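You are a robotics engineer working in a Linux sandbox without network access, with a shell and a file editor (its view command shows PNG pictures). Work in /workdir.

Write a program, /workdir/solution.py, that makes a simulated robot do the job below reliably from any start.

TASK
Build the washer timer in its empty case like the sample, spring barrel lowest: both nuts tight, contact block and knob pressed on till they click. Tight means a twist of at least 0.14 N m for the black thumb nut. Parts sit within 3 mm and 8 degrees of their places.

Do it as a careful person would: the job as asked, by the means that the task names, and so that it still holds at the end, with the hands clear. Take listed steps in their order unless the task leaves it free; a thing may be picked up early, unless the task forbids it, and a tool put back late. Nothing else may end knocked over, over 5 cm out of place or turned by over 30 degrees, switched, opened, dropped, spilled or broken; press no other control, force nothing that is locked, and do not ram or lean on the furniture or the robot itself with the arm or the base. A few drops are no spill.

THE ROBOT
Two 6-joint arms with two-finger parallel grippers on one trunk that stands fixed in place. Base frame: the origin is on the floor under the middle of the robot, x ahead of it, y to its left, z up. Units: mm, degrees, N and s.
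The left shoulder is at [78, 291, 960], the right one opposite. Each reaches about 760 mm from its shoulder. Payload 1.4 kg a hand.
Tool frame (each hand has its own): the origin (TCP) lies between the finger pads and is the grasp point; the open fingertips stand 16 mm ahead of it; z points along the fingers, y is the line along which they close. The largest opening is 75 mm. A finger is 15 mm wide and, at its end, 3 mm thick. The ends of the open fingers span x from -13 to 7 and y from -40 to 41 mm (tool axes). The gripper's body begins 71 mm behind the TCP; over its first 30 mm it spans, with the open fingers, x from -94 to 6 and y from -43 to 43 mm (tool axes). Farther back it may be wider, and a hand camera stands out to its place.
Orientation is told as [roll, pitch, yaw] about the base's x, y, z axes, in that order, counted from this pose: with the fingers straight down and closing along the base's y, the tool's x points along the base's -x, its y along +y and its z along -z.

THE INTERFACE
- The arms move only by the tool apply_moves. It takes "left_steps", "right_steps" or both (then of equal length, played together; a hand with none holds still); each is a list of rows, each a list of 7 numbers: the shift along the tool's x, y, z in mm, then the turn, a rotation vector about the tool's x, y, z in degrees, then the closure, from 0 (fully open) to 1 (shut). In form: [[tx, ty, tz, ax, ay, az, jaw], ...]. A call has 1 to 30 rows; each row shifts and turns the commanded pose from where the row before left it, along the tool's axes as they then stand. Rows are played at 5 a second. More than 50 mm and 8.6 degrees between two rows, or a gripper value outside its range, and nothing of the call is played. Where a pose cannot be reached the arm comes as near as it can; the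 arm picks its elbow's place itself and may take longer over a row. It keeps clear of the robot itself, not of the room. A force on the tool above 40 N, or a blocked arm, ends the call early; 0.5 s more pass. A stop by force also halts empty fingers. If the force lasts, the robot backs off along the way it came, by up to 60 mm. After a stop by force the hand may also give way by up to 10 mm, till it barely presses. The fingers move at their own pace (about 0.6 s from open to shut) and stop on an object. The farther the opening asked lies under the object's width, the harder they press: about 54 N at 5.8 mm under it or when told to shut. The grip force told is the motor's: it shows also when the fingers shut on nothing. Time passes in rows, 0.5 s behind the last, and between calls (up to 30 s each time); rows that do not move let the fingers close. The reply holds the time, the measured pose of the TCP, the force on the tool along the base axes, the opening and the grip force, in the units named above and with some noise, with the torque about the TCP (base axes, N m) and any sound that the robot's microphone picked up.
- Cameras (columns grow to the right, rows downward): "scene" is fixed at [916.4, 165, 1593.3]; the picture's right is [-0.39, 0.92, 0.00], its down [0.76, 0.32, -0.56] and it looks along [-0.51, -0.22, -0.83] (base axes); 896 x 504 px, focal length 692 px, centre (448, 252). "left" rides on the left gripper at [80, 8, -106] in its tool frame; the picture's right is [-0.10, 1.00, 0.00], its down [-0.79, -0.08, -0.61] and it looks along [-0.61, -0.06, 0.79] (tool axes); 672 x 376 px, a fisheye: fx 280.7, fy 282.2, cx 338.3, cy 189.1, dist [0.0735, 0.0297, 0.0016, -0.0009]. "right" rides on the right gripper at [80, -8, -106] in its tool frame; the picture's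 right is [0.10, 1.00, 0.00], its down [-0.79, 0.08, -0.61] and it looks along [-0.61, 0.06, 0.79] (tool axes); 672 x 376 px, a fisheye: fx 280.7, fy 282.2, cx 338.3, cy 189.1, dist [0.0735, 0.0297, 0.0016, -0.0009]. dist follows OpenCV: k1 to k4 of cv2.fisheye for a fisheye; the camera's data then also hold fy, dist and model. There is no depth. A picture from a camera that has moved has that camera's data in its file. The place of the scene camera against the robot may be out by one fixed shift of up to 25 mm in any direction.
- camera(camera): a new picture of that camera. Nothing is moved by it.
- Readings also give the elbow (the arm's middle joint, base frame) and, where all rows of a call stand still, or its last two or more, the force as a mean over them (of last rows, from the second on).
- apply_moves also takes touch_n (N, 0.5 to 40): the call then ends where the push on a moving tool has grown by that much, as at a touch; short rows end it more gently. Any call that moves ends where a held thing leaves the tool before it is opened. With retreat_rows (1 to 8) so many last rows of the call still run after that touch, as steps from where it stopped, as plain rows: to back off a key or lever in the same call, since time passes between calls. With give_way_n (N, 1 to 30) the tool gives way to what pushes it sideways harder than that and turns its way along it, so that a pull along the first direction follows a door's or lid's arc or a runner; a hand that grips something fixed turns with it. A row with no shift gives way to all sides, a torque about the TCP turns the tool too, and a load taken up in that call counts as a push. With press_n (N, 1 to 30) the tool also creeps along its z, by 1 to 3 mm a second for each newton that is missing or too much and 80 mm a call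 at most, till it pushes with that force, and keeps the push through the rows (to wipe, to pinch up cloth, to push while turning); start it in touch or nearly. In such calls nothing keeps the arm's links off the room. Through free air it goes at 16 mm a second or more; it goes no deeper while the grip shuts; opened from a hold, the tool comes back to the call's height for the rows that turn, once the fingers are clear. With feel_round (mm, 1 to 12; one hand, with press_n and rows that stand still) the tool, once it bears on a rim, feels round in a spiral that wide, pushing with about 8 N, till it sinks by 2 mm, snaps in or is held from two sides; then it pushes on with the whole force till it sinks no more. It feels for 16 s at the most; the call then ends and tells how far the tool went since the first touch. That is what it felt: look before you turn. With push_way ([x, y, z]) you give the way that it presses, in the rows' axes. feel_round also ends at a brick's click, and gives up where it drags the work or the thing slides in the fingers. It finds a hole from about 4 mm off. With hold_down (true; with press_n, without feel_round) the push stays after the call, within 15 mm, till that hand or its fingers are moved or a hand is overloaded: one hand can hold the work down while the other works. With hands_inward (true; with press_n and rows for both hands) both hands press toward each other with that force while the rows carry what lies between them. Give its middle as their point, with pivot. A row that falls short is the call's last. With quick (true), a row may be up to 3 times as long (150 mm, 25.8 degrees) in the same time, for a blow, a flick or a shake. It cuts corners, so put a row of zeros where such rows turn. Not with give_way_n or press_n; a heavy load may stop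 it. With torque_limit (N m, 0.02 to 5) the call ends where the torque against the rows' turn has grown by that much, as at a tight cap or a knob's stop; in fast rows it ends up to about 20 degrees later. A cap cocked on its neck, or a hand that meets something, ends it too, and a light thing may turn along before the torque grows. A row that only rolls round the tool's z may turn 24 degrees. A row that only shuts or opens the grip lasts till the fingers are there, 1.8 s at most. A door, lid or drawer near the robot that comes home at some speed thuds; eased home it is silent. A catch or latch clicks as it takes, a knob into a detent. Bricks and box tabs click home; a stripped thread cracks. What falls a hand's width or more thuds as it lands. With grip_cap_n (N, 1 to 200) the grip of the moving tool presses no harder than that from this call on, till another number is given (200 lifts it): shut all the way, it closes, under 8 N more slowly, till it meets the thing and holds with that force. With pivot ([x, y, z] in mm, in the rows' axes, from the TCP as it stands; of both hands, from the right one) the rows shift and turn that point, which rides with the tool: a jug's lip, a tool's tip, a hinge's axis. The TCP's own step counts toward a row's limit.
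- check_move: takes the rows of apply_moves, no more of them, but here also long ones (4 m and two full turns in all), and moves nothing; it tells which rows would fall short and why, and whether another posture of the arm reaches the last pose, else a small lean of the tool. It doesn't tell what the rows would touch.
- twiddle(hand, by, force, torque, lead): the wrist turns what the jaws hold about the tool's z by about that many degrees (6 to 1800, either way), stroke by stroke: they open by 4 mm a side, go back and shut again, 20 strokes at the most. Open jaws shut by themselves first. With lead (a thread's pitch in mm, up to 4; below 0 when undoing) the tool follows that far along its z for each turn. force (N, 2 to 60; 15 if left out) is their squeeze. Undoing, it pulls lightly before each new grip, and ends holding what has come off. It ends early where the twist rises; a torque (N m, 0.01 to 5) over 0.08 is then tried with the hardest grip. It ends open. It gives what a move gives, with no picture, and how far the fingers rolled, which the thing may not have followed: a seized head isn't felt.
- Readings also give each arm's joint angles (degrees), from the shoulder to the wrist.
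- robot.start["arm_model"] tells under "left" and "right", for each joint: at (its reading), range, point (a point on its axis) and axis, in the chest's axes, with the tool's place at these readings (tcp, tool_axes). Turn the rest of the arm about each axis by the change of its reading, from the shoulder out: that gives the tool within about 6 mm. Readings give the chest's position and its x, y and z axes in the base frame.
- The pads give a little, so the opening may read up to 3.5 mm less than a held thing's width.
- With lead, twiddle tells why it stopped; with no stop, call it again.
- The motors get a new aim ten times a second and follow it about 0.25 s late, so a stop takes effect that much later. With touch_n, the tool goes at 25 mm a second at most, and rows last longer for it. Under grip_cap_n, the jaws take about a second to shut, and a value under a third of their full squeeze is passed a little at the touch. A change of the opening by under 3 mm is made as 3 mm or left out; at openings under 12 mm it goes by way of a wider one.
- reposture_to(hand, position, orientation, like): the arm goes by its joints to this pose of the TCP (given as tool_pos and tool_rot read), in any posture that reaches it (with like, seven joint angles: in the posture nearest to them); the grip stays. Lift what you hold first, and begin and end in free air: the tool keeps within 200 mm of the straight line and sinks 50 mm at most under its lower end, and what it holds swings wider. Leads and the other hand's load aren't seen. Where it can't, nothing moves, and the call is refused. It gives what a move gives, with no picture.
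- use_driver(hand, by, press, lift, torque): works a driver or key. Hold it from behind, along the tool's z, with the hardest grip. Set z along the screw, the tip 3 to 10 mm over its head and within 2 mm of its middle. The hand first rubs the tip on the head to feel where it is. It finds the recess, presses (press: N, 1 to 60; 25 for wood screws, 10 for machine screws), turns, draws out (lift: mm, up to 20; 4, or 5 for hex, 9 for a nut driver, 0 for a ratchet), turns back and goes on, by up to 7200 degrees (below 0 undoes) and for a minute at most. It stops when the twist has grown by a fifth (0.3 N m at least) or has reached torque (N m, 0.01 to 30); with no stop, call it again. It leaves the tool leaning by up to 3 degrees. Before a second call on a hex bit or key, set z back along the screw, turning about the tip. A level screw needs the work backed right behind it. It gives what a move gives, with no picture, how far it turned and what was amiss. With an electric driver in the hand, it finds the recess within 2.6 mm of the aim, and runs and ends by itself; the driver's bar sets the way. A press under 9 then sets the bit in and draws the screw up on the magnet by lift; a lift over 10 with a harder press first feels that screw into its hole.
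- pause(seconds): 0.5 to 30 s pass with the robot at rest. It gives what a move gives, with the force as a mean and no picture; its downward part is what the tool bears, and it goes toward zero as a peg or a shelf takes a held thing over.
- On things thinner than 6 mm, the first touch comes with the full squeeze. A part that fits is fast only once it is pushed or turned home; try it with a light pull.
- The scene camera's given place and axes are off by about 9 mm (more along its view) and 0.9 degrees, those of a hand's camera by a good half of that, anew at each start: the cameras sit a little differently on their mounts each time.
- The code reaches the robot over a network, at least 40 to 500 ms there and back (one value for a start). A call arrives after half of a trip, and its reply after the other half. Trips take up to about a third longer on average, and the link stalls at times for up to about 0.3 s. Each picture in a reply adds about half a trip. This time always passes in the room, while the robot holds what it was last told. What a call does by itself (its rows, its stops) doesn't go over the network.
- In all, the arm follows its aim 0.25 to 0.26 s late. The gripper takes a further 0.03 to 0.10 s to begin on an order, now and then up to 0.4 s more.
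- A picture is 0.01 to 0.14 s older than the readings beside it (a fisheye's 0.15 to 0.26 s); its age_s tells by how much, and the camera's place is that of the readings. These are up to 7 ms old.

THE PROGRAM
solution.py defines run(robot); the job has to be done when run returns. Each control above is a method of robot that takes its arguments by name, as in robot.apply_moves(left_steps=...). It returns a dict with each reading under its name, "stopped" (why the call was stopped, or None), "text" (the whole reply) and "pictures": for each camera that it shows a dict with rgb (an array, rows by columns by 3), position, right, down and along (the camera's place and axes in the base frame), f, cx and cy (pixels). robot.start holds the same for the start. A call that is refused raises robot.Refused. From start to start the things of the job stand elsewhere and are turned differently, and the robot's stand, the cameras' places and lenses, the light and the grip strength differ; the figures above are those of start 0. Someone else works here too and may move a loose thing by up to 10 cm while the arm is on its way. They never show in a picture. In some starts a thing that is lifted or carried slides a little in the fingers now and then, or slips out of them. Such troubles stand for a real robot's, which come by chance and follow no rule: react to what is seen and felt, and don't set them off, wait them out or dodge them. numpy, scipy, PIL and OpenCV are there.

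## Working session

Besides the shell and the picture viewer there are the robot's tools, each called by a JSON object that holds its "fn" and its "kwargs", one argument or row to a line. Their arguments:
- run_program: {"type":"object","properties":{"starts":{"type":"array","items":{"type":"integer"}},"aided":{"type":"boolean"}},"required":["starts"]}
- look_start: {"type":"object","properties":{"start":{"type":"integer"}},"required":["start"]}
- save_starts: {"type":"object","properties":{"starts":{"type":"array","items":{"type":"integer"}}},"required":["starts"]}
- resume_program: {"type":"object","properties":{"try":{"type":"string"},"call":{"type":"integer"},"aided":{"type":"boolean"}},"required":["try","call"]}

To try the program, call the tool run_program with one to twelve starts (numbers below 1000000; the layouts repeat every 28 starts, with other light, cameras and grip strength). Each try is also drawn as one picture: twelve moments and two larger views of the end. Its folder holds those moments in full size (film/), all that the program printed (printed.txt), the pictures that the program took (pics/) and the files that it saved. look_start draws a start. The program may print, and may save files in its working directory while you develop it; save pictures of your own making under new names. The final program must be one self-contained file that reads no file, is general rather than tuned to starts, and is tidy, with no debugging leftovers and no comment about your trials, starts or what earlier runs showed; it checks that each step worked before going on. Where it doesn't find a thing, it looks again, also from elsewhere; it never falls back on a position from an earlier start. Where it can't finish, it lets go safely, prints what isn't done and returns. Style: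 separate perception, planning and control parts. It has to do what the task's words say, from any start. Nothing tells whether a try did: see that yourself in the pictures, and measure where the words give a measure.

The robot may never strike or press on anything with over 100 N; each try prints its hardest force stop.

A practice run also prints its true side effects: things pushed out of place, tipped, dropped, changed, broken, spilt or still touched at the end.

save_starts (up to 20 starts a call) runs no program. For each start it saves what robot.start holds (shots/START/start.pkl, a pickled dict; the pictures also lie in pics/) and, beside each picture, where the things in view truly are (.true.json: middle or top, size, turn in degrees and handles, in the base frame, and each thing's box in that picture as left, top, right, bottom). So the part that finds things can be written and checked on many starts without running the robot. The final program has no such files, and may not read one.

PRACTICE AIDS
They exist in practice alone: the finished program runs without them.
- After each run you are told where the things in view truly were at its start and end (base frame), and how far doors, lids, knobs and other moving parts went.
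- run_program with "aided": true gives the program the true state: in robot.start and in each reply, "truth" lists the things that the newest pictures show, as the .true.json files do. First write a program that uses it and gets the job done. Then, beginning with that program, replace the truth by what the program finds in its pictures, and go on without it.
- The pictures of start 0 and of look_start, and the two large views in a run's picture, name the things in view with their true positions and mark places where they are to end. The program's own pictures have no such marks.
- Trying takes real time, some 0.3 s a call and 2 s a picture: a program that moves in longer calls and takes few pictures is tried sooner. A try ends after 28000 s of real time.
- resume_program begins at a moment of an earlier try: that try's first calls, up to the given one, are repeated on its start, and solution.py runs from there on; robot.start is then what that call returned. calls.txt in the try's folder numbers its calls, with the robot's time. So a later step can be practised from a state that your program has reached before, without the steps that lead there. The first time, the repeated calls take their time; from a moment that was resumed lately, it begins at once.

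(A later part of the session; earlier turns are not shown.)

{"fn": "run_program", "kwargs": {
  "starts": [40,41,42,43,44,45,46,47,48,49,50,51],
  "aided": true
}}

```text
start 40: the program ran to its end; ended at 2352 s after 1027 calls; force stops 0; side effects: none; picture: runs/025_start40/film.png
truly, at the start (base frame, mm): spring barrel middle [441.0, -122.0, 746.0], turned 80.0 degrees; white gear middle [315.0, 229.0, 742.0], turned -18.0 degrees; yellow gear middle [317.0, 143.0, 742.0], turned -147.0 degrees; blue gear middle [524.0, -206.0, 745.0], turned 69.0 degrees; brass gear middle [584.0, 13.0, 743.0], turned 171.0 degrees; switch cam middle [340.0, 29.0, 742.0], turned 0.0 degrees; timer top plate middle [616.0, -282.0, 750.0], turned -45.0 degrees; contact block middle [431.0, -49.0, 744.0], turned 130.0 degrees; black thumb nut middle [545.0, -282.0, 744.0], turned -159.0 degrees; black thumb nut middle [276.0, 72.0, 742.0], turned -65.0 degrees; timer knob middle [387.0, -12.0, 747.0], turned -154.0 degrees; fan cord middle [572.0, 238.0, 742.0]; soldering gun plug middle [207.0, 455.0, 773.0], turned -54.0 degrees; block battery middle [663.0, 56.0, 744.0], turned 125.0 degrees; power strip switch middle [233.0, 473.0, 765.0], turned to 12.0 degrees (shut -12.0, open 12.0); fan plug middle [514.0, 436.0, 769.0], turned -55.0 degrees
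truly, at the end (base frame, mm): spring barrel middle [537.0, -53.0, 761.0], turned 81.0 degrees; white gear middle [585.0, -90.0, 762.0], turned -113.0 degrees; yellow gear middle [562.0, -85.0, 767.0], turned -174.0 degrees; blue gear middle [566.0, -60.0, 772.0], turned 140.0 degrees; brass gear middle [538.0, -53.0, 775.0], turned 172.0 degrees; switch cam middle [537.0, -54.0, 784.0], turned -28.0 degrees; timer top plate middle [552.0, -69.0, 793.0], turned -45.0 degrees; contact block middle [513.0, -78.0, 768.0], turned 134.0 degrees; black thumb nut middle [653.0, -10.0, 746.0], turned 64.0 degrees; black thumb nut middle [545.0, -109.0, 763.0], turned 25.0 degrees; timer knob middle [387.0, -12.0, 747.0], turned -154.0 degrees; soldering gun plug middle [207.0, 455.0, 773.0], turned -54.0 degrees; power strip switch middle [233.0, 473.0, 765.0], turned to 12.0 degrees (shut -12.0, open 12.0); soldering gun cord middle [247.0, 500.0, 758.0]; power strip middle [272.0, 502.0, 748.0], turned -54.0 degrees; steel cap middle [437.0, 470.0, 743.0], turned -45.0 degrees
truly, parts that move: power strip switch turns from -12 (shut) to 12 (open) degrees: 12 at the start, 12 to 12 on the way, 12 at the end; red clip jaw turns from 0 (shut) to 28 (open) degrees: -0 at the start, -0 to -0 on the way, -0 at the end
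135 the brass gear is not where it was seen
247 the fingers do not get round the contact block
278 the fingers do not get round the contact block
451 the top plate does not go on
462 the top plate is not where it was seen
483 the top plate lies elsewhere
607 the thumb nut does not get tight
628 the thumb nut is not where it was seen
648 the thumb nut is not where it was seen
654 the right hand finds no place to look from
698 the thumb nut is nowhere to be seen
704 the right hand finds no place to look from
720 the thumb nut has shifted
762 the thumb nut is not where it was seen
785 the right hand finds no place to look from
797 the thumb nut is not where it was seen
837 the right hand finds no place to look from
847 the thumb nut is nowhere to be seen
867 the thumb nut is not where it was seen
886 the thumb nut is not where it was seen
892 the right hand finds no place to look from
922 the thumb nut is not where it was seen
945 the right hand finds no place to look from
975 the thumb nut is not where it was seen
998 the right hand finds no place to look from
1026 the thumb nut is nowhere to be seen
1027 not done: thumb nut, thumb nut, knob

start 41: the program ran to its end; ended at 2736 s after 1117 calls; force stops 0; side effects: none; picture: runs/025_start41/film.png
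truly, at the start (base frame, mm): spring barrel middle [291.0, 323.0, 743.0], turned -121.0 degrees; white gear middle [461.0, 29.0, 745.0], turned 143.0 degrees; yellow gear middle [298.0, 235.0, 744.0], turned -16.0 degrees; blue gear middle [355.0, 359.0, 742.0], turned 119.0 degrees; brass gear middle [440.0, 208.0, 743.0], turned 29.0 degrees; switch cam middle [471.0, 127.0, 742.0], turned -46.0 degrees; timer top plate middle [616.0, -140.0, 750.0], turned -45.0 degrees; contact block middle [418.0, 108.0, 744.0], turned -67.0 degrees; black thumb nut middle [364.0, 82.0, 744.0], turned -141.0 degrees; black thumb nut middle [512.0, -93.0, 744.0], turned 85.0 degrees; timer knob middle [497.0, 167.0, 747.0], turned 51.0 degrees; fan cord middle [572.0, 379.0, 742.0]; soldering gun plug middle [207.0, 597.0, 773.0], turned -54.0 degrees; power strip switch middle [233.0, 615.0, 765.0], turned to 12.0 degrees (shut -12.0, open 12.0); fan plug middle [514.0, 578.0, 769.0], turned -55.0 degrees; socket block middle [514.0, 578.0, 747.0], turned -55.0 degrees
truly, at the end (base frame, mm): spring barrel middle [538.0, 88.0, 761.0], turned 166.0 degrees; white gear middle [585.0, 52.0, 762.0], turned 141.0 degrees; yellow gear middle [562.0, 56.0, 767.0], turned 43.0 degrees; blue gear middle [566.0, 81.0, 772.0], turned 63.0 degrees; brass gear middle [538.0, 88.0, 775.0], turned 16.0 degrees; switch cam middle [538.0, 88.0, 784.0], turned -27.0 degrees; timer top plate middle [553.0, 73.0, 793.0], turned -45.0 degrees; contact block middle [513.0, 63.0, 768.0], turned 136.0 degrees; black thumb nut middle [595.0, 30.0, 801.0], turned 131.0 degrees; black thumb nut middle [510.0, 115.0, 806.0], turned 127.0 degrees; timer knob middle [497.0, 167.0, 747.0], turned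 51.0 degrees; soldering gun cord middle [247.0, 642.0, 758.0]; power strip middle [271.0, 644.0, 748.0], turned -54.0 degrees; thermostat middle [478.0, 640.0, 790.0], turned -10.0 degrees; steel cap middle [436.0, 611.0, 743.0], turned -45.0 degrees; washer middle [461.0, 681.0, 781.0], turned -45.0 degrees
truly, parts that move: power strip switch turns from -12 (shut) to 12 (open) degrees: 12 at the start, 12 to 12 on the way, 12 at the end
35 the spring barrel is not where it was seen
310 the contact block does not go on
630 the left arm did not get where it was sent
633 the left arm did not get where it was sent
655 the thumb nut is not where it was seen
706 the thumb nut is not where it was seen
758 the thumb nut is nowhere to be seen
779 the thumb nut is not where it was seen
799 the thumb nut is not where it was seen
846 the thumb nut is nowhere to be seen
865 the thumb nut is not where it was seen
912 the thumb nut is nowhere to be seen
947 the thumb nut is not where it was seen
994 the thumb nut is nowhere to be seen
1013 the thumb nut is not where it was seen
1064 the thumb nut is not where it was seen
1116 the thumb nut is nowhere to be seen
1117 not done: thumb nut, knob

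start 42: the program ran to its end; ended at 3273 s after 1197 calls; force stops 0; side effects: none; picture: runs/025_start42/film.png
truly, at the start (base frame, mm): spring barrel middle [566.0, -28.0, 746.0], turned -26.0 degrees; white gear middle [379.0, 159.0, 745.0], turned 115.0 degrees; yellow gear middle [468.0, 31.0, 745.0], turned 158.0 degrees; blue gear middle [361.0, 308.0, 744.0], turned 31.0 degrees; brass gear middle [467.0, 190.0, 743.0], turned -54.0 degrees; switch cam middle [384.0, 369.0, 739.0], turned 34.0 degrees; timer top plate middle [651.0, -105.0, 750.0], turned -45.0 degrees; contact block middle [448.0, 341.0, 744.0], turned -73.0 degrees; black thumb nut middle [348.0, 225.0, 744.0], turned -43.0 degrees; black thumb nut middle [692.0, 106.0, 744.0], turned -129.0 degrees; timer knob middle [410.0, 249.0, 747.0], turned 22.0 degrees; fan cord middle [608.0, 414.0, 742.0]; block battery middle [699.0, 232.0, 744.0], turned 125.0 degrees
truly, at the end (base frame, mm): spring barrel middle [572.0, 123.0, 761.0], turned -35.0 degrees; white gear middle [620.0, 87.0, 762.0], turned 116.0 degrees; yellow gear middle [596.0, 91.0, 767.0], turned -162.0 degrees; blue gear middle [601.0, 116.0, 772.0], turned -2.0 degrees; brass gear middle [573.0, 123.0, 775.0], turned -70.0 degrees; switch cam middle [573.0, 123.0, 784.0], turned 3.0 degrees; timer top plate middle [588.0, 108.0, 793.0], turned -44.0 degrees; contact block middle [548.0, 98.0, 768.0], turned 135.0 degrees; black thumb nut middle [631.0, 65.0, 801.0], turned -145.0 degrees; black thumb nut middle [669.0, 168.0, 742.0], turned 161.0 degrees; timer knob middle [410.0, 249.0, 747.0], turned 22.0 degrees; soldering gun plug middle [242.0, 632.0, 773.0], turned -54.0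 degrees; power strip switch middle [268.0, 650.0, 765.0], turned to 12.0 degrees (shut -12.0, open 12.0); soldering gun cord middle [283.0, 677.0, 758.0]; power strip middle [307.0, 679.0, 748.0], turned -54.0 degrees; red analogue probe middle [422.0, 753.0, 784.0], turned -116.0 degrees
truly, parts that move: power strip switch turns from -12 (shut) to 12 (open) degrees: 12 at the start, 12 to 12 on the way, 12 at the end
288 the thumb nut is not where it was seen
307 the thumb nut is not where it was seen
358 the thumb nut is not where it was seen
406 the thumb nut is nowhere to be seen
429 the thumb nut has shifted
452 the top plate is not where it was seen
708 the thumb nut is not where it was seen
761 the thumb nut is not where it was seen
814 the thumb nut is not where it was seen
861 the thumb nut is nowhere to be seen
880 the thumb nut is not where it was seen
915 the thumb nut is not where it was seen
967 the thumb nut is not where it was seen
1014 the thumb nut is nowhere to be seen
1033 the thumb nut is not where it was seen
1052 the thumb nut is not where it was seen
1070 the thumb nut is not where it was seen
1122 the thumb nut is not where it was seen
1169 the thumb nut is nowhere to be seen
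1195 the thumb nut has shifted
1197 not done: thumb nut, knob

start 43: the program ran to its end; ended at 1658 s after 429 calls; force stops 0; side effects: none; picture: runs/025_start43/film.png
truly, at the start (base frame, mm): spring barrel middle [560.0, 25.0, 746.0], turned 140.0 degrees; white gear middle [534.0, 248.0, 742.0], turned 70.0 degrees; yellow gear middle [475.0, 266.0, 742.0], turned 84.0 degrees; blue gear middle [411.0, 115.0, 745.0], turned 43.0 degrees; brass gear middle [488.0, 155.0, 743.0], turned -170.0 degrees; switch cam middle [423.0, -28.0, 742.0], turned 175.0 degrees; timer top plate middle [386.0, -285.0, 750.0], turned -90.0 degrees; contact block middle [440.0, 25.0, 744.0], turned -125.0 degrees; black thumb nut middle [505.0, 53.0, 744.0], turned 108.0 degrees; black thumb nut middle [376.0, -132.0, 744.0], turned 94.0 degrees; timer knob middle [338.0, -5.0, 747.0], turned 49.0 degrees; soldering gun plug middle [618.0, 525.0, 773.0], turned -99.0 degrees; block battery middle [658.0, -140.0, 744.0], turned 100.0 degrees; block battery middle [659.0, -80.0, 744.0], turned 80.0 degrees; power strip switch middle [650.0, 520.0, 765.0], turned to 12.0 degrees (shut -12.0, open 12.0)
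truly, at the end (base frame, mm): spring barrel middle [492.0, -68.0, 761.0], turned 111.0 degrees; white gear middle [523.0, 331.0, 742.0], turned 80.0 degrees; yellow gear middle [475.0, 266.0, 742.0], turned 84.0 degrees; blue gear middle [411.0, 115.0, 745.0], turned 43.0 degrees; brass gear middle [488.0, 155.0, 743.0], turned -170.0 degrees; switch cam middle [423.0, -28.0, 742.0], turned 175.0 degrees; timer top plate middle [386.0, -285.0, 750.0], turned -90.0 degrees; contact block middle [440.0, 25.0, 744.0], turned -125.0 degrees; black thumb nut middle [505.0, 53.0, 744.0], turned 108.0 degrees; black thumb nut middle [376.0, -132.0, 744.0], turned 94.0 degrees; timer knob middle [338.0, -5.0, 747.0], turned 49.0 degrees
truly, parts that move: power strip switch turns from -12 (shut) to 12 (open) degrees: 12 at the start, 12 to 12 on the way, 12 at the end
35 the spring barrel is not where it was seen
74 the white gear is not where it was seen
93 the white gear is not where it was seen
112 the white gear lies elsewhere
115 the white gear is not where it was seen
150 the white gear lies elsewhere
160 the left arm did not get where it was sent
182 the white gear is not where it was seen
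233 the white gear lies elsewhere
236 the white gear is not where it was seen
287 the white gear is not where it was seen
338 the white gear is not where it was seen
373 the white gear lies elsewhere
376 the white gear is not where it was seen
427 the white gear lies elsewhere
429 not done: white gear, yellow gear, blue gear, brass gear, switch cam, contact block, top plate, thumb nut, thumb nut, knob

start 44: the program ran to its end; ended at 1141 s after 524 calls; force stops 0; side effects: none; picture: runs/025_start44/film.png
truly, at the start (base frame, mm): spring barrel middle [538.0, 52.0, 746.0], turned 32.0 degrees; white gear middle [334.0, 171.0, 745.0], turned 63.0 degrees; yellow gear middle [537.0, -81.0, 745.0], turned -43.0 degrees; blue gear middle [242.0, 278.0, 742.0], turned 79.0 degrees; brass gear middle [381.0, 60.0, 743.0], turned -13.0 degrees; switch cam middle [460.0, -84.0, 742.0], turned -119.0 degrees; timer top plate middle [545.0, -211.0, 750.0], turned -45.0 degrees; contact block middle [207.0, 184.0, 741.0], turned -28.0 degrees; black thumb nut middle [423.0, -44.0, 744.0], turned -11.0 degrees; black thumb nut middle [342.0, -39.0, 744.0], turned 14.0 degrees; timer knob middle [296.0, 131.0, 747.0], turned -74.0 degrees; fan cord middle [501.0, 309.0, 742.0]; block battery middle [593.0, 127.0, 744.0], turned 125.0 degrees
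truly, at the end (base frame, mm): spring barrel middle [467.0, 17.0, 761.0], turned -25.0 degrees; white gear middle [514.0, -19.0, 762.0], turned 61.0 degrees; yellow gear middle [491.0, -14.0, 767.0], turned 27.0 degrees; blue gear middle [495.0, 10.0, 772.0], turned 95.0 degrees; brass gear middle [466.0, 17.0, 775.0], turned -23.0 degrees; switch cam middle [466.0, 18.0, 784.0], turned -129.0 degrees; timer top plate middle [483.0, 2.0, 793.0], turned -45.0 degrees; contact block middle [442.0, -8.0, 768.0], turned 135.0 degrees; black thumb nut middle [440.0, 44.0, 801.0], turned 9.0 degrees; black thumb nut middle [525.0, -41.0, 801.0], turned -51.0 degrees; timer knob middle [467.0, 17.0, 806.0], turned -65.0 degrees; soldering gun plug middle [136.0, 526.0, 773.0], turned -54.0 degrees; power strip switch middle [162.0, 544.0, 765.0], turned to 12.0 degrees (shut -12.0, open 12.0); soldering gun cord middle [176.0, 571.0, 758.0]; power strip middle [201.0, 573.0, 748.0], turned -54.0 degrees; steel cap middle [366.0, 541.0, 743.0], turned -45.0 degrees
truly, parts that move: power strip switch turns from -12 (shut) to 12 (open) degrees: 12 at the start, 12 to 12 on the way, 12 at the end
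524 the timer is built

start 45: the program ran to its end; ended at 1071 s after 486 calls; force stops 0; side effects: none; picture: runs/025_start45/film.png
truly, at the start (base frame, mm): spring barrel middle [388.0, -156.0, 746.0], turned 52.0 degrees; white gear middle [453.0, 14.0, 745.0], turned 160.0 degrees; yellow gear middle [488.0, 306.0, 742.0], turned 91.0 degrees; blue gear middle [403.0, 106.0, 745.0], turned -22.0 degrees; brass gear middle [514.0, 66.0, 743.0], turned 90.0 degrees; switch cam middle [366.0, 193.0, 742.0], turned 38.0 degrees; timer top plate middle [386.0, -285.0, 750.0], turned -90.0 degrees; contact block middle [558.0, 171.0, 744.0], turned -121.0 degrees; black thumb nut middle [399.0, -75.0, 744.0], turned 106.0 degrees; black thumb nut middle [386.0, -2.0, 744.0], turned 87.0 degrees; timer knob middle [447.0, 251.0, 744.0], turned 129.0 degrees; soldering gun plug middle [618.0, 525.0, 773.0], turned -99.0 degrees; block battery middle [659.0, -80.0, 744.0], turned 80.0 degrees; block battery middle [658.0, -140.0, 744.0], turned 100.0 degrees; power strip switch middle [650.0, 520.0, 765.0], turned to 12.0 degrees (shut -12.0, open 12.0)
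truly, at the end (base frame, mm): spring barrel middle [492.0, -68.0, 761.0], turned 50.0 degrees; white gear middle [500.0, -127.0, 762.0], turned -102.0 degrees; yellow gear middle [487.0, -108.0, 767.0], turned 63.0 degrees; blue gear middle [507.0, -93.0, 772.0], turned -31.0 degrees; brass gear middle [492.0, -68.0, 775.0], turned 69.0 degrees; switch cam middle [492.0, -68.0, 784.0], turned 23.0 degrees; timer top plate middle [491.0, -91.0, 793.0], turned -90.0 degrees; contact block middle [457.0, -68.0, 768.0], turned 90.0 degrees; black thumb nut middle [492.0, -150.0, 806.0], turned 84.0 degrees; black thumb nut middle [386.0, -2.0, 744.0], turned 87.0 degrees; timer knob middle [447.0, 251.0, 744.0], turned 129.0 degrees
truly, parts that move: power strip switch turns from -12 (shut) to 12 (open) degrees: 12 at the start, 12 to 12 on the way, 12 at the end
363 the right arm did not get where it was sent
370 the right arm did not get where it was sent
381 the right arm did not get where it was sent
390 the right arm did not get where it was sent
399 the right arm did not get where it was sent
406 the right arm did not get where it was sent
413 the right arm did not get where it was sent
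420 the right arm did not get where it was sent
427 the right arm did not get where it was sent
434 the right arm did not get where it was sent
441 the right arm did not get where it was sent
448 the right arm did not get where it was sent
455 the right arm did not get where it was sent
462 the right arm did not get where it was sent
469 the right arm did not get where it was sent
476 the right arm did not get where it was sent
486 not done: thumb nut, thumb nut, knob

start 46: the program ran to its end; ended at 1268 s after 603 calls; force stops 0; side effects: none; picture: runs/025_start46/film.png
truly, at the start (base frame, mm): spring barrel middle [363.0, -21.0, 746.0], turned -157.0 degrees; white gear middle [227.0, 249.0, 742.0], turned 150.0 degrees; yellow gear middle [267.0, 82.0, 745.0], turned -101.0 degrees; blue gear middle [329.0, 163.0, 745.0], turned 160.0 degrees; brass gear middle [272.0, 210.0, 742.0], turned 40.0 degrees; switch cam middle [488.0, -105.0, 742.0], turned -80.0 degrees; timer top plate middle [545.0, -211.0, 750.0], turned -45.0 degrees; contact block middle [376.0, -106.0, 744.0], turned 157.0 degrees; black thumb nut middle [249.0, 24.0, 744.0], turned -131.0 degrees; black thumb nut middle [442.0, -54.0, 744.0], turned -24.0 degrees; timer knob middle [402.0, 75.0, 747.0], turned -64.0 degrees; fan cord middle [501.0, 309.0, 742.0]; block battery middle [593.0, 127.0, 744.0], turned 125.0 degrees; block battery middle [636.0, 84.0, 744.0], turned 145.0 degrees; cartridge fuse middle [656.0, 190.0, 741.0], turned -45.0 degrees; fan plug middle [443.0, 507.0, 769.0], turned -55.0 degrees
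truly, at the end (base frame, mm): white gear middle [513.0, -19.0, 762.0], turned 35.0 degrees; yellow gear middle [491.0, -15.0, 767.0], turned -69.0 degrees; blue gear middle [496.0, 10.0, 772.0], turned 151.0 degrees; brass gear middle [467.0, 18.0, 775.0], turned -69.0 degrees; switch cam middle [467.0, 17.0, 784.0], turned 148.0 degrees; timer top plate middle [482.0, 2.0, 793.0], turned -46.0 degrees; contact block middle [442.0, -8.0, 768.0], turned 135.0 degrees; black thumb nut middle [440.0, 44.0, 801.0], turned 125.0 degrees; black thumb nut middle [525.0, -41.0, 801.0], turned -101.0 degrees; timer knob middle [467.0, 17.0, 806.0], turned -56.0 degrees; soldering gun plug middle [136.0, 526.0, 773.0], turned -54.0 degrees; power strip switch middle [162.0, 544.0, 765.0], turned to 12.0 degrees (shut -12.0, open 12.0); soldering gun cord middle [176.0, 571.0, 758.0]; power strip middle [201.0, 573.0, 748.0], turned -54.0 degrees; steel wire middle [351.0, 634.0, 782.0], turned -45.0 degrees; red analogue probe middle [316.0, 647.0, 784.0], turned -116.0 degrees
truly, parts that move: power strip switch turns from -12 (shut) to 12 (open) degrees: 12 at the start, 12 to 12 on the way, 12 at the end
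83 the fingers do not get round the white gear
99 the white gear is not between the fingers
603 the timer is built

start 47: the program ran to its end; ended at 1064 s after 483 calls; force stops 0; side effects: none; picture: runs/025_start47/film.png
truly, at the start (base frame, mm): spring barrel middle [433.0, 24.0, 746.0], turned 154.0 degrees; white gear middle [494.0, 260.0, 742.0], turned 108.0 degrees; yellow gear middle [496.0, 88.0, 745.0], turned -165.0 degrees; blue gear middle [510.0, 21.0, 745.0], turned -139.0 degrees; brass gear middle [551.0, 195.0, 743.0], turned -16.0 degrees; switch cam middle [449.0, -188.0, 742.0], turned 60.0 degrees; timer top plate middle [386.0, -285.0, 750.0], turned -90.0 degrees; contact block middle [370.0, -146.0, 744.0], turned 5.0 degrees; black thumb nut middle [369.0, -65.0, 744.0], turned -3.0 degrees; black thumb nut middle [333.0, 39.0, 744.0], turned -31.0 degrees; timer knob middle [371.0, 261.0, 744.0], turned 34.0 degrees; soldering gun plug middle [618.0, 525.0, 773.0], turned -99.0 degrees
truly, at the end (base frame, mm): spring barrel middle [492.0, -69.0, 761.0], turned 144.0 degrees; white gear middle [500.0, -127.0, 762.0], turned 42.0 degrees; yellow gear middle [486.0, -108.0, 767.0], turned -175.0 degrees; blue gear middle [507.0, -93.0, 772.0], turned -137.0 degrees; brass gear middle [492.0, -68.0, 775.0], turned -57.0 degrees; switch cam middle [492.0, -68.0, 784.0], turned -9.0 degrees; timer top plate middle [493.0, -90.0, 793.0], turned -90.0 degrees; contact block middle [457.0, -68.0, 768.0], turned 90.0 degrees; black thumb nut middle [492.0, -150.0, 801.0], turned -85.0 degrees; black thumb nut middle [492.0, -30.0, 801.0], turned -80.0 degrees; timer knob middle [492.0, -68.0, 806.0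], turned -7.0 degrees
truly, parts that move: power strip switch turns from -12 (shut) to 12 (open) degrees: 12 at the start, 12 to 12 on the way, 12 at the end
483 the timer is built

start 48: the program ran to its end; ended at 1607 s after 689 calls; force stops 0; side effects: none; picture: runs/025_start48/film.png
truly, at the start (base frame, mm): spring barrel middle [355.0, 169.0, 743.0], turned -142.0 degrees; white gear middle [440.0, -130.0, 745.0], turned 128.0 degrees; yellow gear middle [399.0, -60.0, 745.0], turned -79.0 degrees; blue gear middle [498.0, -179.0, 745.0], turned 135.0 degrees; brass gear middle [497.0, -40.0, 743.0], turned -41.0 degrees; switch cam middle [505.0, 72.0, 742.0], turned -60.0 degrees; timer top plate middle [651.0, -317.0, 750.0], turned -45.0 degrees; contact block middle [564.0, -209.0, 744.0], turned -142.0 degrees; black thumb nut middle [359.0, 12.0, 744.0], turned 54.0 degrees; black thumb nut middle [631.0, -190.0, 744.0], turned -88.0 degrees; timer knob middle [252.0, 129.0, 744.0], turned 18.0 degrees; soldering gun plug middle [242.0, 420.0, 773.0], turned -54.0 degrees; power strip switch middle [268.0, 438.0, 765.0], turned to 12.0 degrees (shut -12.0, open 12.0)
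truly, at the end (base frame, mm): white gear middle [620.0, -125.0, 762.0], turned 81.0 degrees; yellow gear middle [597.0, -121.0, 767.0], turned -79.0 degrees; blue gear middle [601.0, -96.0, 772.0], turned -165.0 degrees; brass gear middle [573.0, -89.0, 775.0], turned -42.0 degrees; switch cam middle [573.0, -90.0, 784.0], turned -61.0 degrees; timer top plate middle [588.0, -104.0, 793.0], turned -45.0 degrees; contact block middle [548.0, -114.0, 768.0], turned 135.0 degrees; black thumb nut middle [546.0, -62.0, 801.0], turned 171.0 degrees; black thumb nut middle [631.0, -147.0, 801.0], turned -144.0 degrees; timer knob middle [573.0, -89.0, 806.0], turned -69.0 degrees; soldering gun plug middle [242.0, 420.0, 773.0], turned -54.0 degrees; power strip switch middle [268.0, 438.0, 765.0], turned to 12.0 degrees (shut -12.0, open 12.0); soldering gun cord middle [283.0, 465.0, 758.0]; red clip jaw middle [252.0, 694.0, 787.0], turned to -0.0 degrees (shut 0.0, open 28.0); crocodile clip middle [253.0, 694.0, 782.0], turned 5.0 degrees; power circuit board middle [341.0, 711.0, 829.0], turned -32.0 degrees
truly, parts that move: power strip switch turns from -12 (shut) to 12 (open) degrees: 12 at the start, 12 to 12 on the way, 12 at the end; red clip jaw turns from 0 (shut) to 28 (open) degrees: -0 at the start, -0 to -0 on the way, -0 at the end
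262 the right hand finds no place to look from
281 the thumb nut is not where it was seen
322 the right hand finds no place to look from
331 the thumb nut is nowhere to be seen
689 the timer is built

start 49: the program ran to its end; ended at 1259 s after 624 calls; force stops 0; side effects: none; picture: runs/025_start49/film.png
truly, at the start (base frame, mm): spring barrel middle [286.0, -174.0, 746.0], turned -3.0 degrees; white gear middle [413.0, -259.0, 745.0], turned -3.0 degrees; yellow gear middle [408.0, -188.0, 745.0], turned -21.0 degrees; blue gear middle [346.0, -290.0, 745.0], turned -58.0 degrees; brass gear middle [278.0, -12.0, 740.0], turned 76.0 degrees; switch cam middle [192.0, -439.0, 742.0], turned 91.0 degrees; timer top plate middle [236.0, -585.0, 750.0], turned -90.0 degrees; contact block middle [228.0, -102.0, 744.0], turned -128.0 degrees; black thumb nut middle [352.0, -484.0, 744.0], turned 62.0 degrees; black thumb nut middle [415.0, -382.0, 744.0], turned 113.0 degrees; timer knob middle [379.0, -46.0, 744.0], turned 19.0 degrees; block battery middle [508.0, -440.0, 744.0], turned 100.0 degrees; block battery middle [508.0, -380.0, 744.0], turned 80.0 degrees; soldering gun plug middle [468.0, 225.0, 773.0], turned -99.0 degrees; power strip switch middle [500.0, 220.0, 765.0], turned to 12.0 degrees (shut -12.0, open 12.0); dusting brush middle [539.0, -568.0, 741.0], turned -10.0 degrees
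truly, at the end (base frame, mm): spring barrel middle [342.0, -368.0, 761.0], turned -73.0 degrees; white gear middle [350.0, -426.0, 762.0], turned -115.0 degrees; yellow gear middle [336.0, -407.0, 767.0], turned -79.0 degrees; blue gear middle [357.0, -393.0, 772.0], turned 92.0 degrees; brass gear middle [342.0, -368.0, 775.0], turned -2.0 degrees; switch cam middle [342.0, -368.0, 784.0], turned 101.0 degrees; timer top plate middle [342.0, -389.0, 793.0], turned -91.0 degrees; contact block middle [307.0, -368.0, 768.0], turned 90.0 degrees; black thumb nut middle [352.0, -484.0, 744.0], turned 62.0 degrees; black thumb nut middle [415.0, -382.0, 744.0], turned 113.0 degrees; timer knob middle [379.0, -46.0, 744.0], turned 19.0 degrees; block battery middle [508.0, -440.0, 744.0], turned 100.0 degrees
truly, parts that move: power strip switch turns from -12 (shut) to 12 (open) degrees: 12 at the start, 12 to 12 on the way, 12 at the end
262 the fingers do not get round the thumb nut
300 the fingers do not get round the thumb nut
336 the fingers do not get round the thumb nut
375 the fingers do not get round the thumb nut
413 the fingers do not get round the thumb nut
455 the fingers do not get round the thumb nut
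465 the right arm did not get where it was sent
483 the thumb nut has shifted
524 the fingers do not get round the thumb nut
538 the right arm did not get where it was sent
552 the right arm did not get where it was sent
576 the thumb nut has shifted
600 the thumb nut has shifted
622 the thumb nut has shifted
624 not done: thumb nut, thumb nut, knob

start 50: the program ran to its end; ended at 1395 s after 575 calls; force stops 1, the hardest at 44 N; side effects: none; picture: runs/025_start50/film.png
truly, at the start (base frame, mm): spring barrel middle [541.0, -25.0, 746.0], turned -112.0 degrees; white gear middle [463.0, 210.0, 745.0], turned -6.0 degrees; yellow gear middle [431.0, 284.0, 745.0], turned 80.0 degrees; blue gear middle [395.0, 178.0, 745.0], turned -83.0 degrees; brass gear middle [246.0, 301.0, 740.0], turned 106.0 degrees; switch cam middle [500.0, 175.0, 742.0], turned -56.0 degrees; timer top plate middle [616.0, -141.0, 750.0], turned -45.0 degrees; contact block middle [326.0, 86.0, 744.0], turned -66.0 degrees; black thumb nut middle [264.0, 182.0, 744.0], turned 27.0 degrees; black thumb nut middle [443.0, 18.0, 744.0], turned -130.0 degrees; timer knob middle [337.0, 355.0, 744.0], turned 123.0 degrees; fan cord middle [572.0, 379.0, 742.0]; soldering gun plug middle [207.0, 596.0, 773.0], turned -54.0 degrees; power strip switch middle [233.0, 615.0, 765.0], turned to 12.0 degrees (shut -12.0, open 12.0); fan plug middle [514.0, 578.0, 769.0], turned -55.0 degrees; steel cap middle [437.0, 611.0, 743.0], turned -45.0 degrees
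truly, at the end (base frame, mm): spring barrel middle [538.0, 88.0, 761.0], turned -146.0 degrees; white gear middle [584.0, 52.0, 762.0], turned -35.0 degrees; yellow gear middle [562.0, 56.0, 767.0], turned 55.0 degrees; blue gear middle [566.0, 81.0, 772.0], turned -79.0 degrees; brass gear middle [537.0, 88.0, 775.0], turned -171.0 degrees; switch cam middle [537.0, 88.0, 784.0], turned -57.0 degrees; timer top plate middle [552.0, 73.0, 793.0], turned -45.0 degrees; contact block middle [513.0, 63.0, 768.0], turned 135.0 degrees; black thumb nut middle [595.0, 30.0, 801.0], turned 7.0 degrees; black thumb nut middle [511.0, 115.0, 801.0], turned 167.0 degrees; timer knob middle [537.0, 88.0, 806.0], turned 92.0 degrees; soldering gun plug middle [207.0, 596.0, 773.0], turned -54.0 degrees; power strip switch middle [233.0, 615.0, 765.0], turned to 12.0 degrees (shut -12.0, open 12.0); soldering gun cord middle [247.0, 642.0, 758.0]; power strip middle [272.0, 643.0, 748.0], turned -54.0 degrees; red analogue probe middle [387.0, 717.0, 784.0], turned -116.0 degrees
truly, parts that move: power strip switch turns from -12 (shut) to 12 (open) degrees: 12 at the start, 12 to 12 on the way, 12 at the end
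575 the timer is built

start 51: the program ran to its end; ended at 1205 s after 528 calls; force stops 0; side effects: none; picture: runs/025_start51/film.png
truly, at the start (base frame, mm): spring barrel middle [293.0, -107.0, 746.0], turned -150.0 degrees; white gear middle [362.0, -61.0, 745.0], turned -24.0 degrees; yellow gear middle [377.0, -157.0, 745.0], turned -41.0 degrees; blue gear middle [441.0, -190.0, 745.0], turned -95.0 degrees; brass gear middle [297.0, 76.0, 740.0], turned -180.0 degrees; switch cam middle [285.0, -249.0, 742.0], turned -136.0 degrees; timer top plate middle [286.0, -485.0, 750.0], turned -90.0 degrees; contact block middle [428.0, 3.0, 744.0], turned 179.0 degrees; black thumb nut middle [234.0, -87.0, 744.0], turned -47.0 degrees; black thumb nut middle [298.0, -204.0, 744.0], turned 177.0 degrees; timer knob middle [252.0, -37.0, 747.0], turned -96.0 degrees; block battery middle [558.0, -280.0, 744.0], turned 80.0 degrees; block battery middle [558.0, -340.0, 744.0], turned 100.0 degrees; dusting brush middle [589.0, -468.0, 741.0], turned -10.0 degrees; cartridge fuse middle [648.0, -280.0, 741.0], turned -90.0 degrees; cartridge fuse middle [648.0, -341.0, 741.0], turned -70.0 degrees
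truly, at the end (base frame, mm): spring barrel middle [392.0, -268.0, 761.0], turned 170.0 degrees; white gear middle [400.0, -327.0, 762.0], turned 27.0 degrees; yellow gear middle [386.0, -307.0, 767.0], turned -136.0 degrees; blue gear middle [407.0, -293.0, 772.0], turned 86.0 degrees; brass gear middle [392.0, -268.0, 775.0], turned 96.0 degrees; switch cam middle [392.0, -268.0, 784.0], turned 164.0 degrees; timer top plate middle [391.0, -291.0, 793.0], turned -90.0 degrees; contact block middle [357.0, -268.0, 768.0], turned 89.0 degrees; black thumb nut middle [392.0, -350.0, 801.0], turned -100.0 degrees; black thumb nut middle [392.0, -230.0, 801.0], turned 79.0 degrees; timer knob middle [392.0, -268.0, 806.0], turned 154.0 degrees
truly, parts that move: power strip switch turns from -12 (shut) to 12 (open) degrees: 12 at the start, 12 to 12 on the way, 12 at the end
79 the yellow gear has shifted
82 the yellow gear lies elsewhere
195 the fingers do not get round the contact block
393 the thumb nut has shifted
528 the timer is built
```

```bash
cd /workdir; awk -F'|' '$1>=345 && $1<=385' runs/025_start45/notes.txt | cut -c1-200; echo; awk -F'|' '$1>=612 && $1<=660' runs/025_start41/notes.txt | cut -c1-200
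```

```text
346|816      cam 0.82/870 s7 [0.0 0.3 0.3]
346|816    held 0.59,0.62/51 [-0.2 -0.1 -0.0 0.0 -0.2 -0.0] 
346|816   hover [1.6 -1.2 5.0 0.1 -0.4 0.2]
348|821   peck [-0.6 -0.7 2.3 -0.1 -0.6 0.9] [0.8 -0.5 0.0]
351|825      cam 0.83/888 s3 [-0.1 -0.1 -0.3]
351|825    held 0.66,0.66/50 [-0.0 -0.1 0.0 0.0 -0.2 -0.0] 
351|825   hover [0.6 -0.6 2.7 -0.1 -0.1 -0.2]
353|830   peck [1.6 -1.7 2.2 -0.5 -0.2 2.5] [0.7 -0.4 0.0]
356|833      cam 0.84/886 s3 [0.1 -0.3 -0.1]
356|833    held 0.62,0.64/50 [0.0 0.0 0.0 -0.0 -0.1 0.0] 
356|833   hover [0.7 0.8 6.8 0.1 -0.3 0.1]
358|838   peck [-3.1 1.1 -2.2 0.2 -0.2 -0.8] [1.2 -0.1 0.0]
359|839   short [-0.0 -1.0 -1.6 2.7 0.0 -0.1]
361|842   short [0.1 -1.0 -1.7 2.8 0.0 0.0]
363|845   short [0.0 -1.1 -1.5 2.6 -0.2 0.0]
363|845 >> the right arm did not get where it was sent
366|850   short [7.2 1.2 2.6 6.8 -17.7 3.4]
368|854   short [7.2 1.4 2.4 7.0 -17.9 3.4]
370|857   short [7.0 1.5 2.1 7.3 -18.2 3.3]
370|857 >> the right arm did not get where it was sent
372|860   short [0.3 -1.8 -1.0 2.5 0.9 -0.5]
374|863   short [0.3 -1.6 -1.1 2.6 1.0 -0.5]
377|868   short [7.3 1.4 2.3 7.3 -17.6 3.4]
379|872   short [7.2 1.6 2.0 7.5 -17.8 3.2]
381|876   short [7.2 1.5 2.1 7.5 -17.9 3.2]
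381|876 >> the right arm did not get where it was sent
383|879   short [0.2 -1.6 -1.3 2.6 0.9 -0.5]

613|1281      cam 0.64/508 s3 [0.3 0.1 0.0]
613|1281    held 0.27,0.32/44 [0.3 -0.0 0.3 0.0 0.0 -0.0] 
613|1281   hover [-0.4 -2.2 5.0 0.1 0.1 -0.3]
615|1286   peck [-1.6 0.1 1.0 1.3 0.2 -3.0] [-0.4 -0.4 0.0]
618|1289      cam 0.64/502 s3 [-0.3 -0.1 0.1]
618|1289    held 0.24,0.25/44 [0.3 0.1 0.3 -0.0 0.1 0.0] 
618|1289   hover [-0.7 0.1 1.3 0.2 0.3 1.0]
620|1294   peck [-1.3 0.0 1.1 -0.0 0.5 1.9] [-0.1 -0.8 0.0]
623|1297      cam 0.62/516 s3 [0.2 -0.1 0.2]
623|1297    held 0.35,0.35/44 [0.2 -0.1 0.2 0.0 0.0 -0.0] 
623|1297   hover [0.1 -1.5 4.4 0.4 0.3 -0.7]
625|1302   peck [-0.8 -0.4 1.8 0.5 -0.3 -1.3] [-0.2 0.2 0.0]
626|1303   short [0.3 -1.4 -1.2 3.2 0.2 0.4]
628|1306   short [0.1 -1.4 -1.2 3.1 -0.3 -0.9]
630|1308   short [-0.0 -1.4 -1.2 3.2 -0.2 -0.4]
630|1308 >> the left arm did not get where it was sent
633|1315   !! stopped in row 11 (left hand): the held thing left the tool; the commanded pose is now the measured one
633|1315   short [0.4 2.2 -3.2 -1.5 0.3 1.4]
633|1315 >> the left arm did not get where it was sent
639|1325      cam 0.74/714 s3 [-1.3 -0.0 -0.4]
641|1328      cam 0.56/283 s6 [1.1 -0.2 0.4]
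643|1332      cam 0.71/144 s0 [-0.0 0.1 0.1]
645|1335      cam rejected 0.38/45 s0 [0.0 0.0 0.0]
648|1347      cam 0.77/601 s1 [0.3 0.2 -0.5]
650|1350      cam 0.78/830 s8 [-1.1 -0.2 -0.5]
652|1353      cam 0.79/849 s7 [0.9 -0.5 1.2]
652|1353 survey thumb[-11.0 -59.0 15.0]0.26 knob[27.0 108.0 0.0]0.72
655|1374      cam 0.72/400 s1 [0.3 -0.5 0.1]
655|1374    sight 0.10 [-11.0 12.0 0.0]
655|1374    fit 0.01/60 sink 0.4 [0.5 1.4 -0.0] [-21.5 -45.6 15.0] lean 0
655|1374    sight 0.14 [-20.0 -73.0 0.0]
655|1374    fit 0.26/70 sink 0.4 [-4.6 2.5 -0.0] [-35.5 -129.5 15.0] lean 0
655|1374 >> the thumb nut is not where it was seen
657|1377      cam 0.79/754 s1 [0.4 0.2 0.1]
659|1381      cam 0.59/428 s1 [0.3 0.4 -0.1]
```

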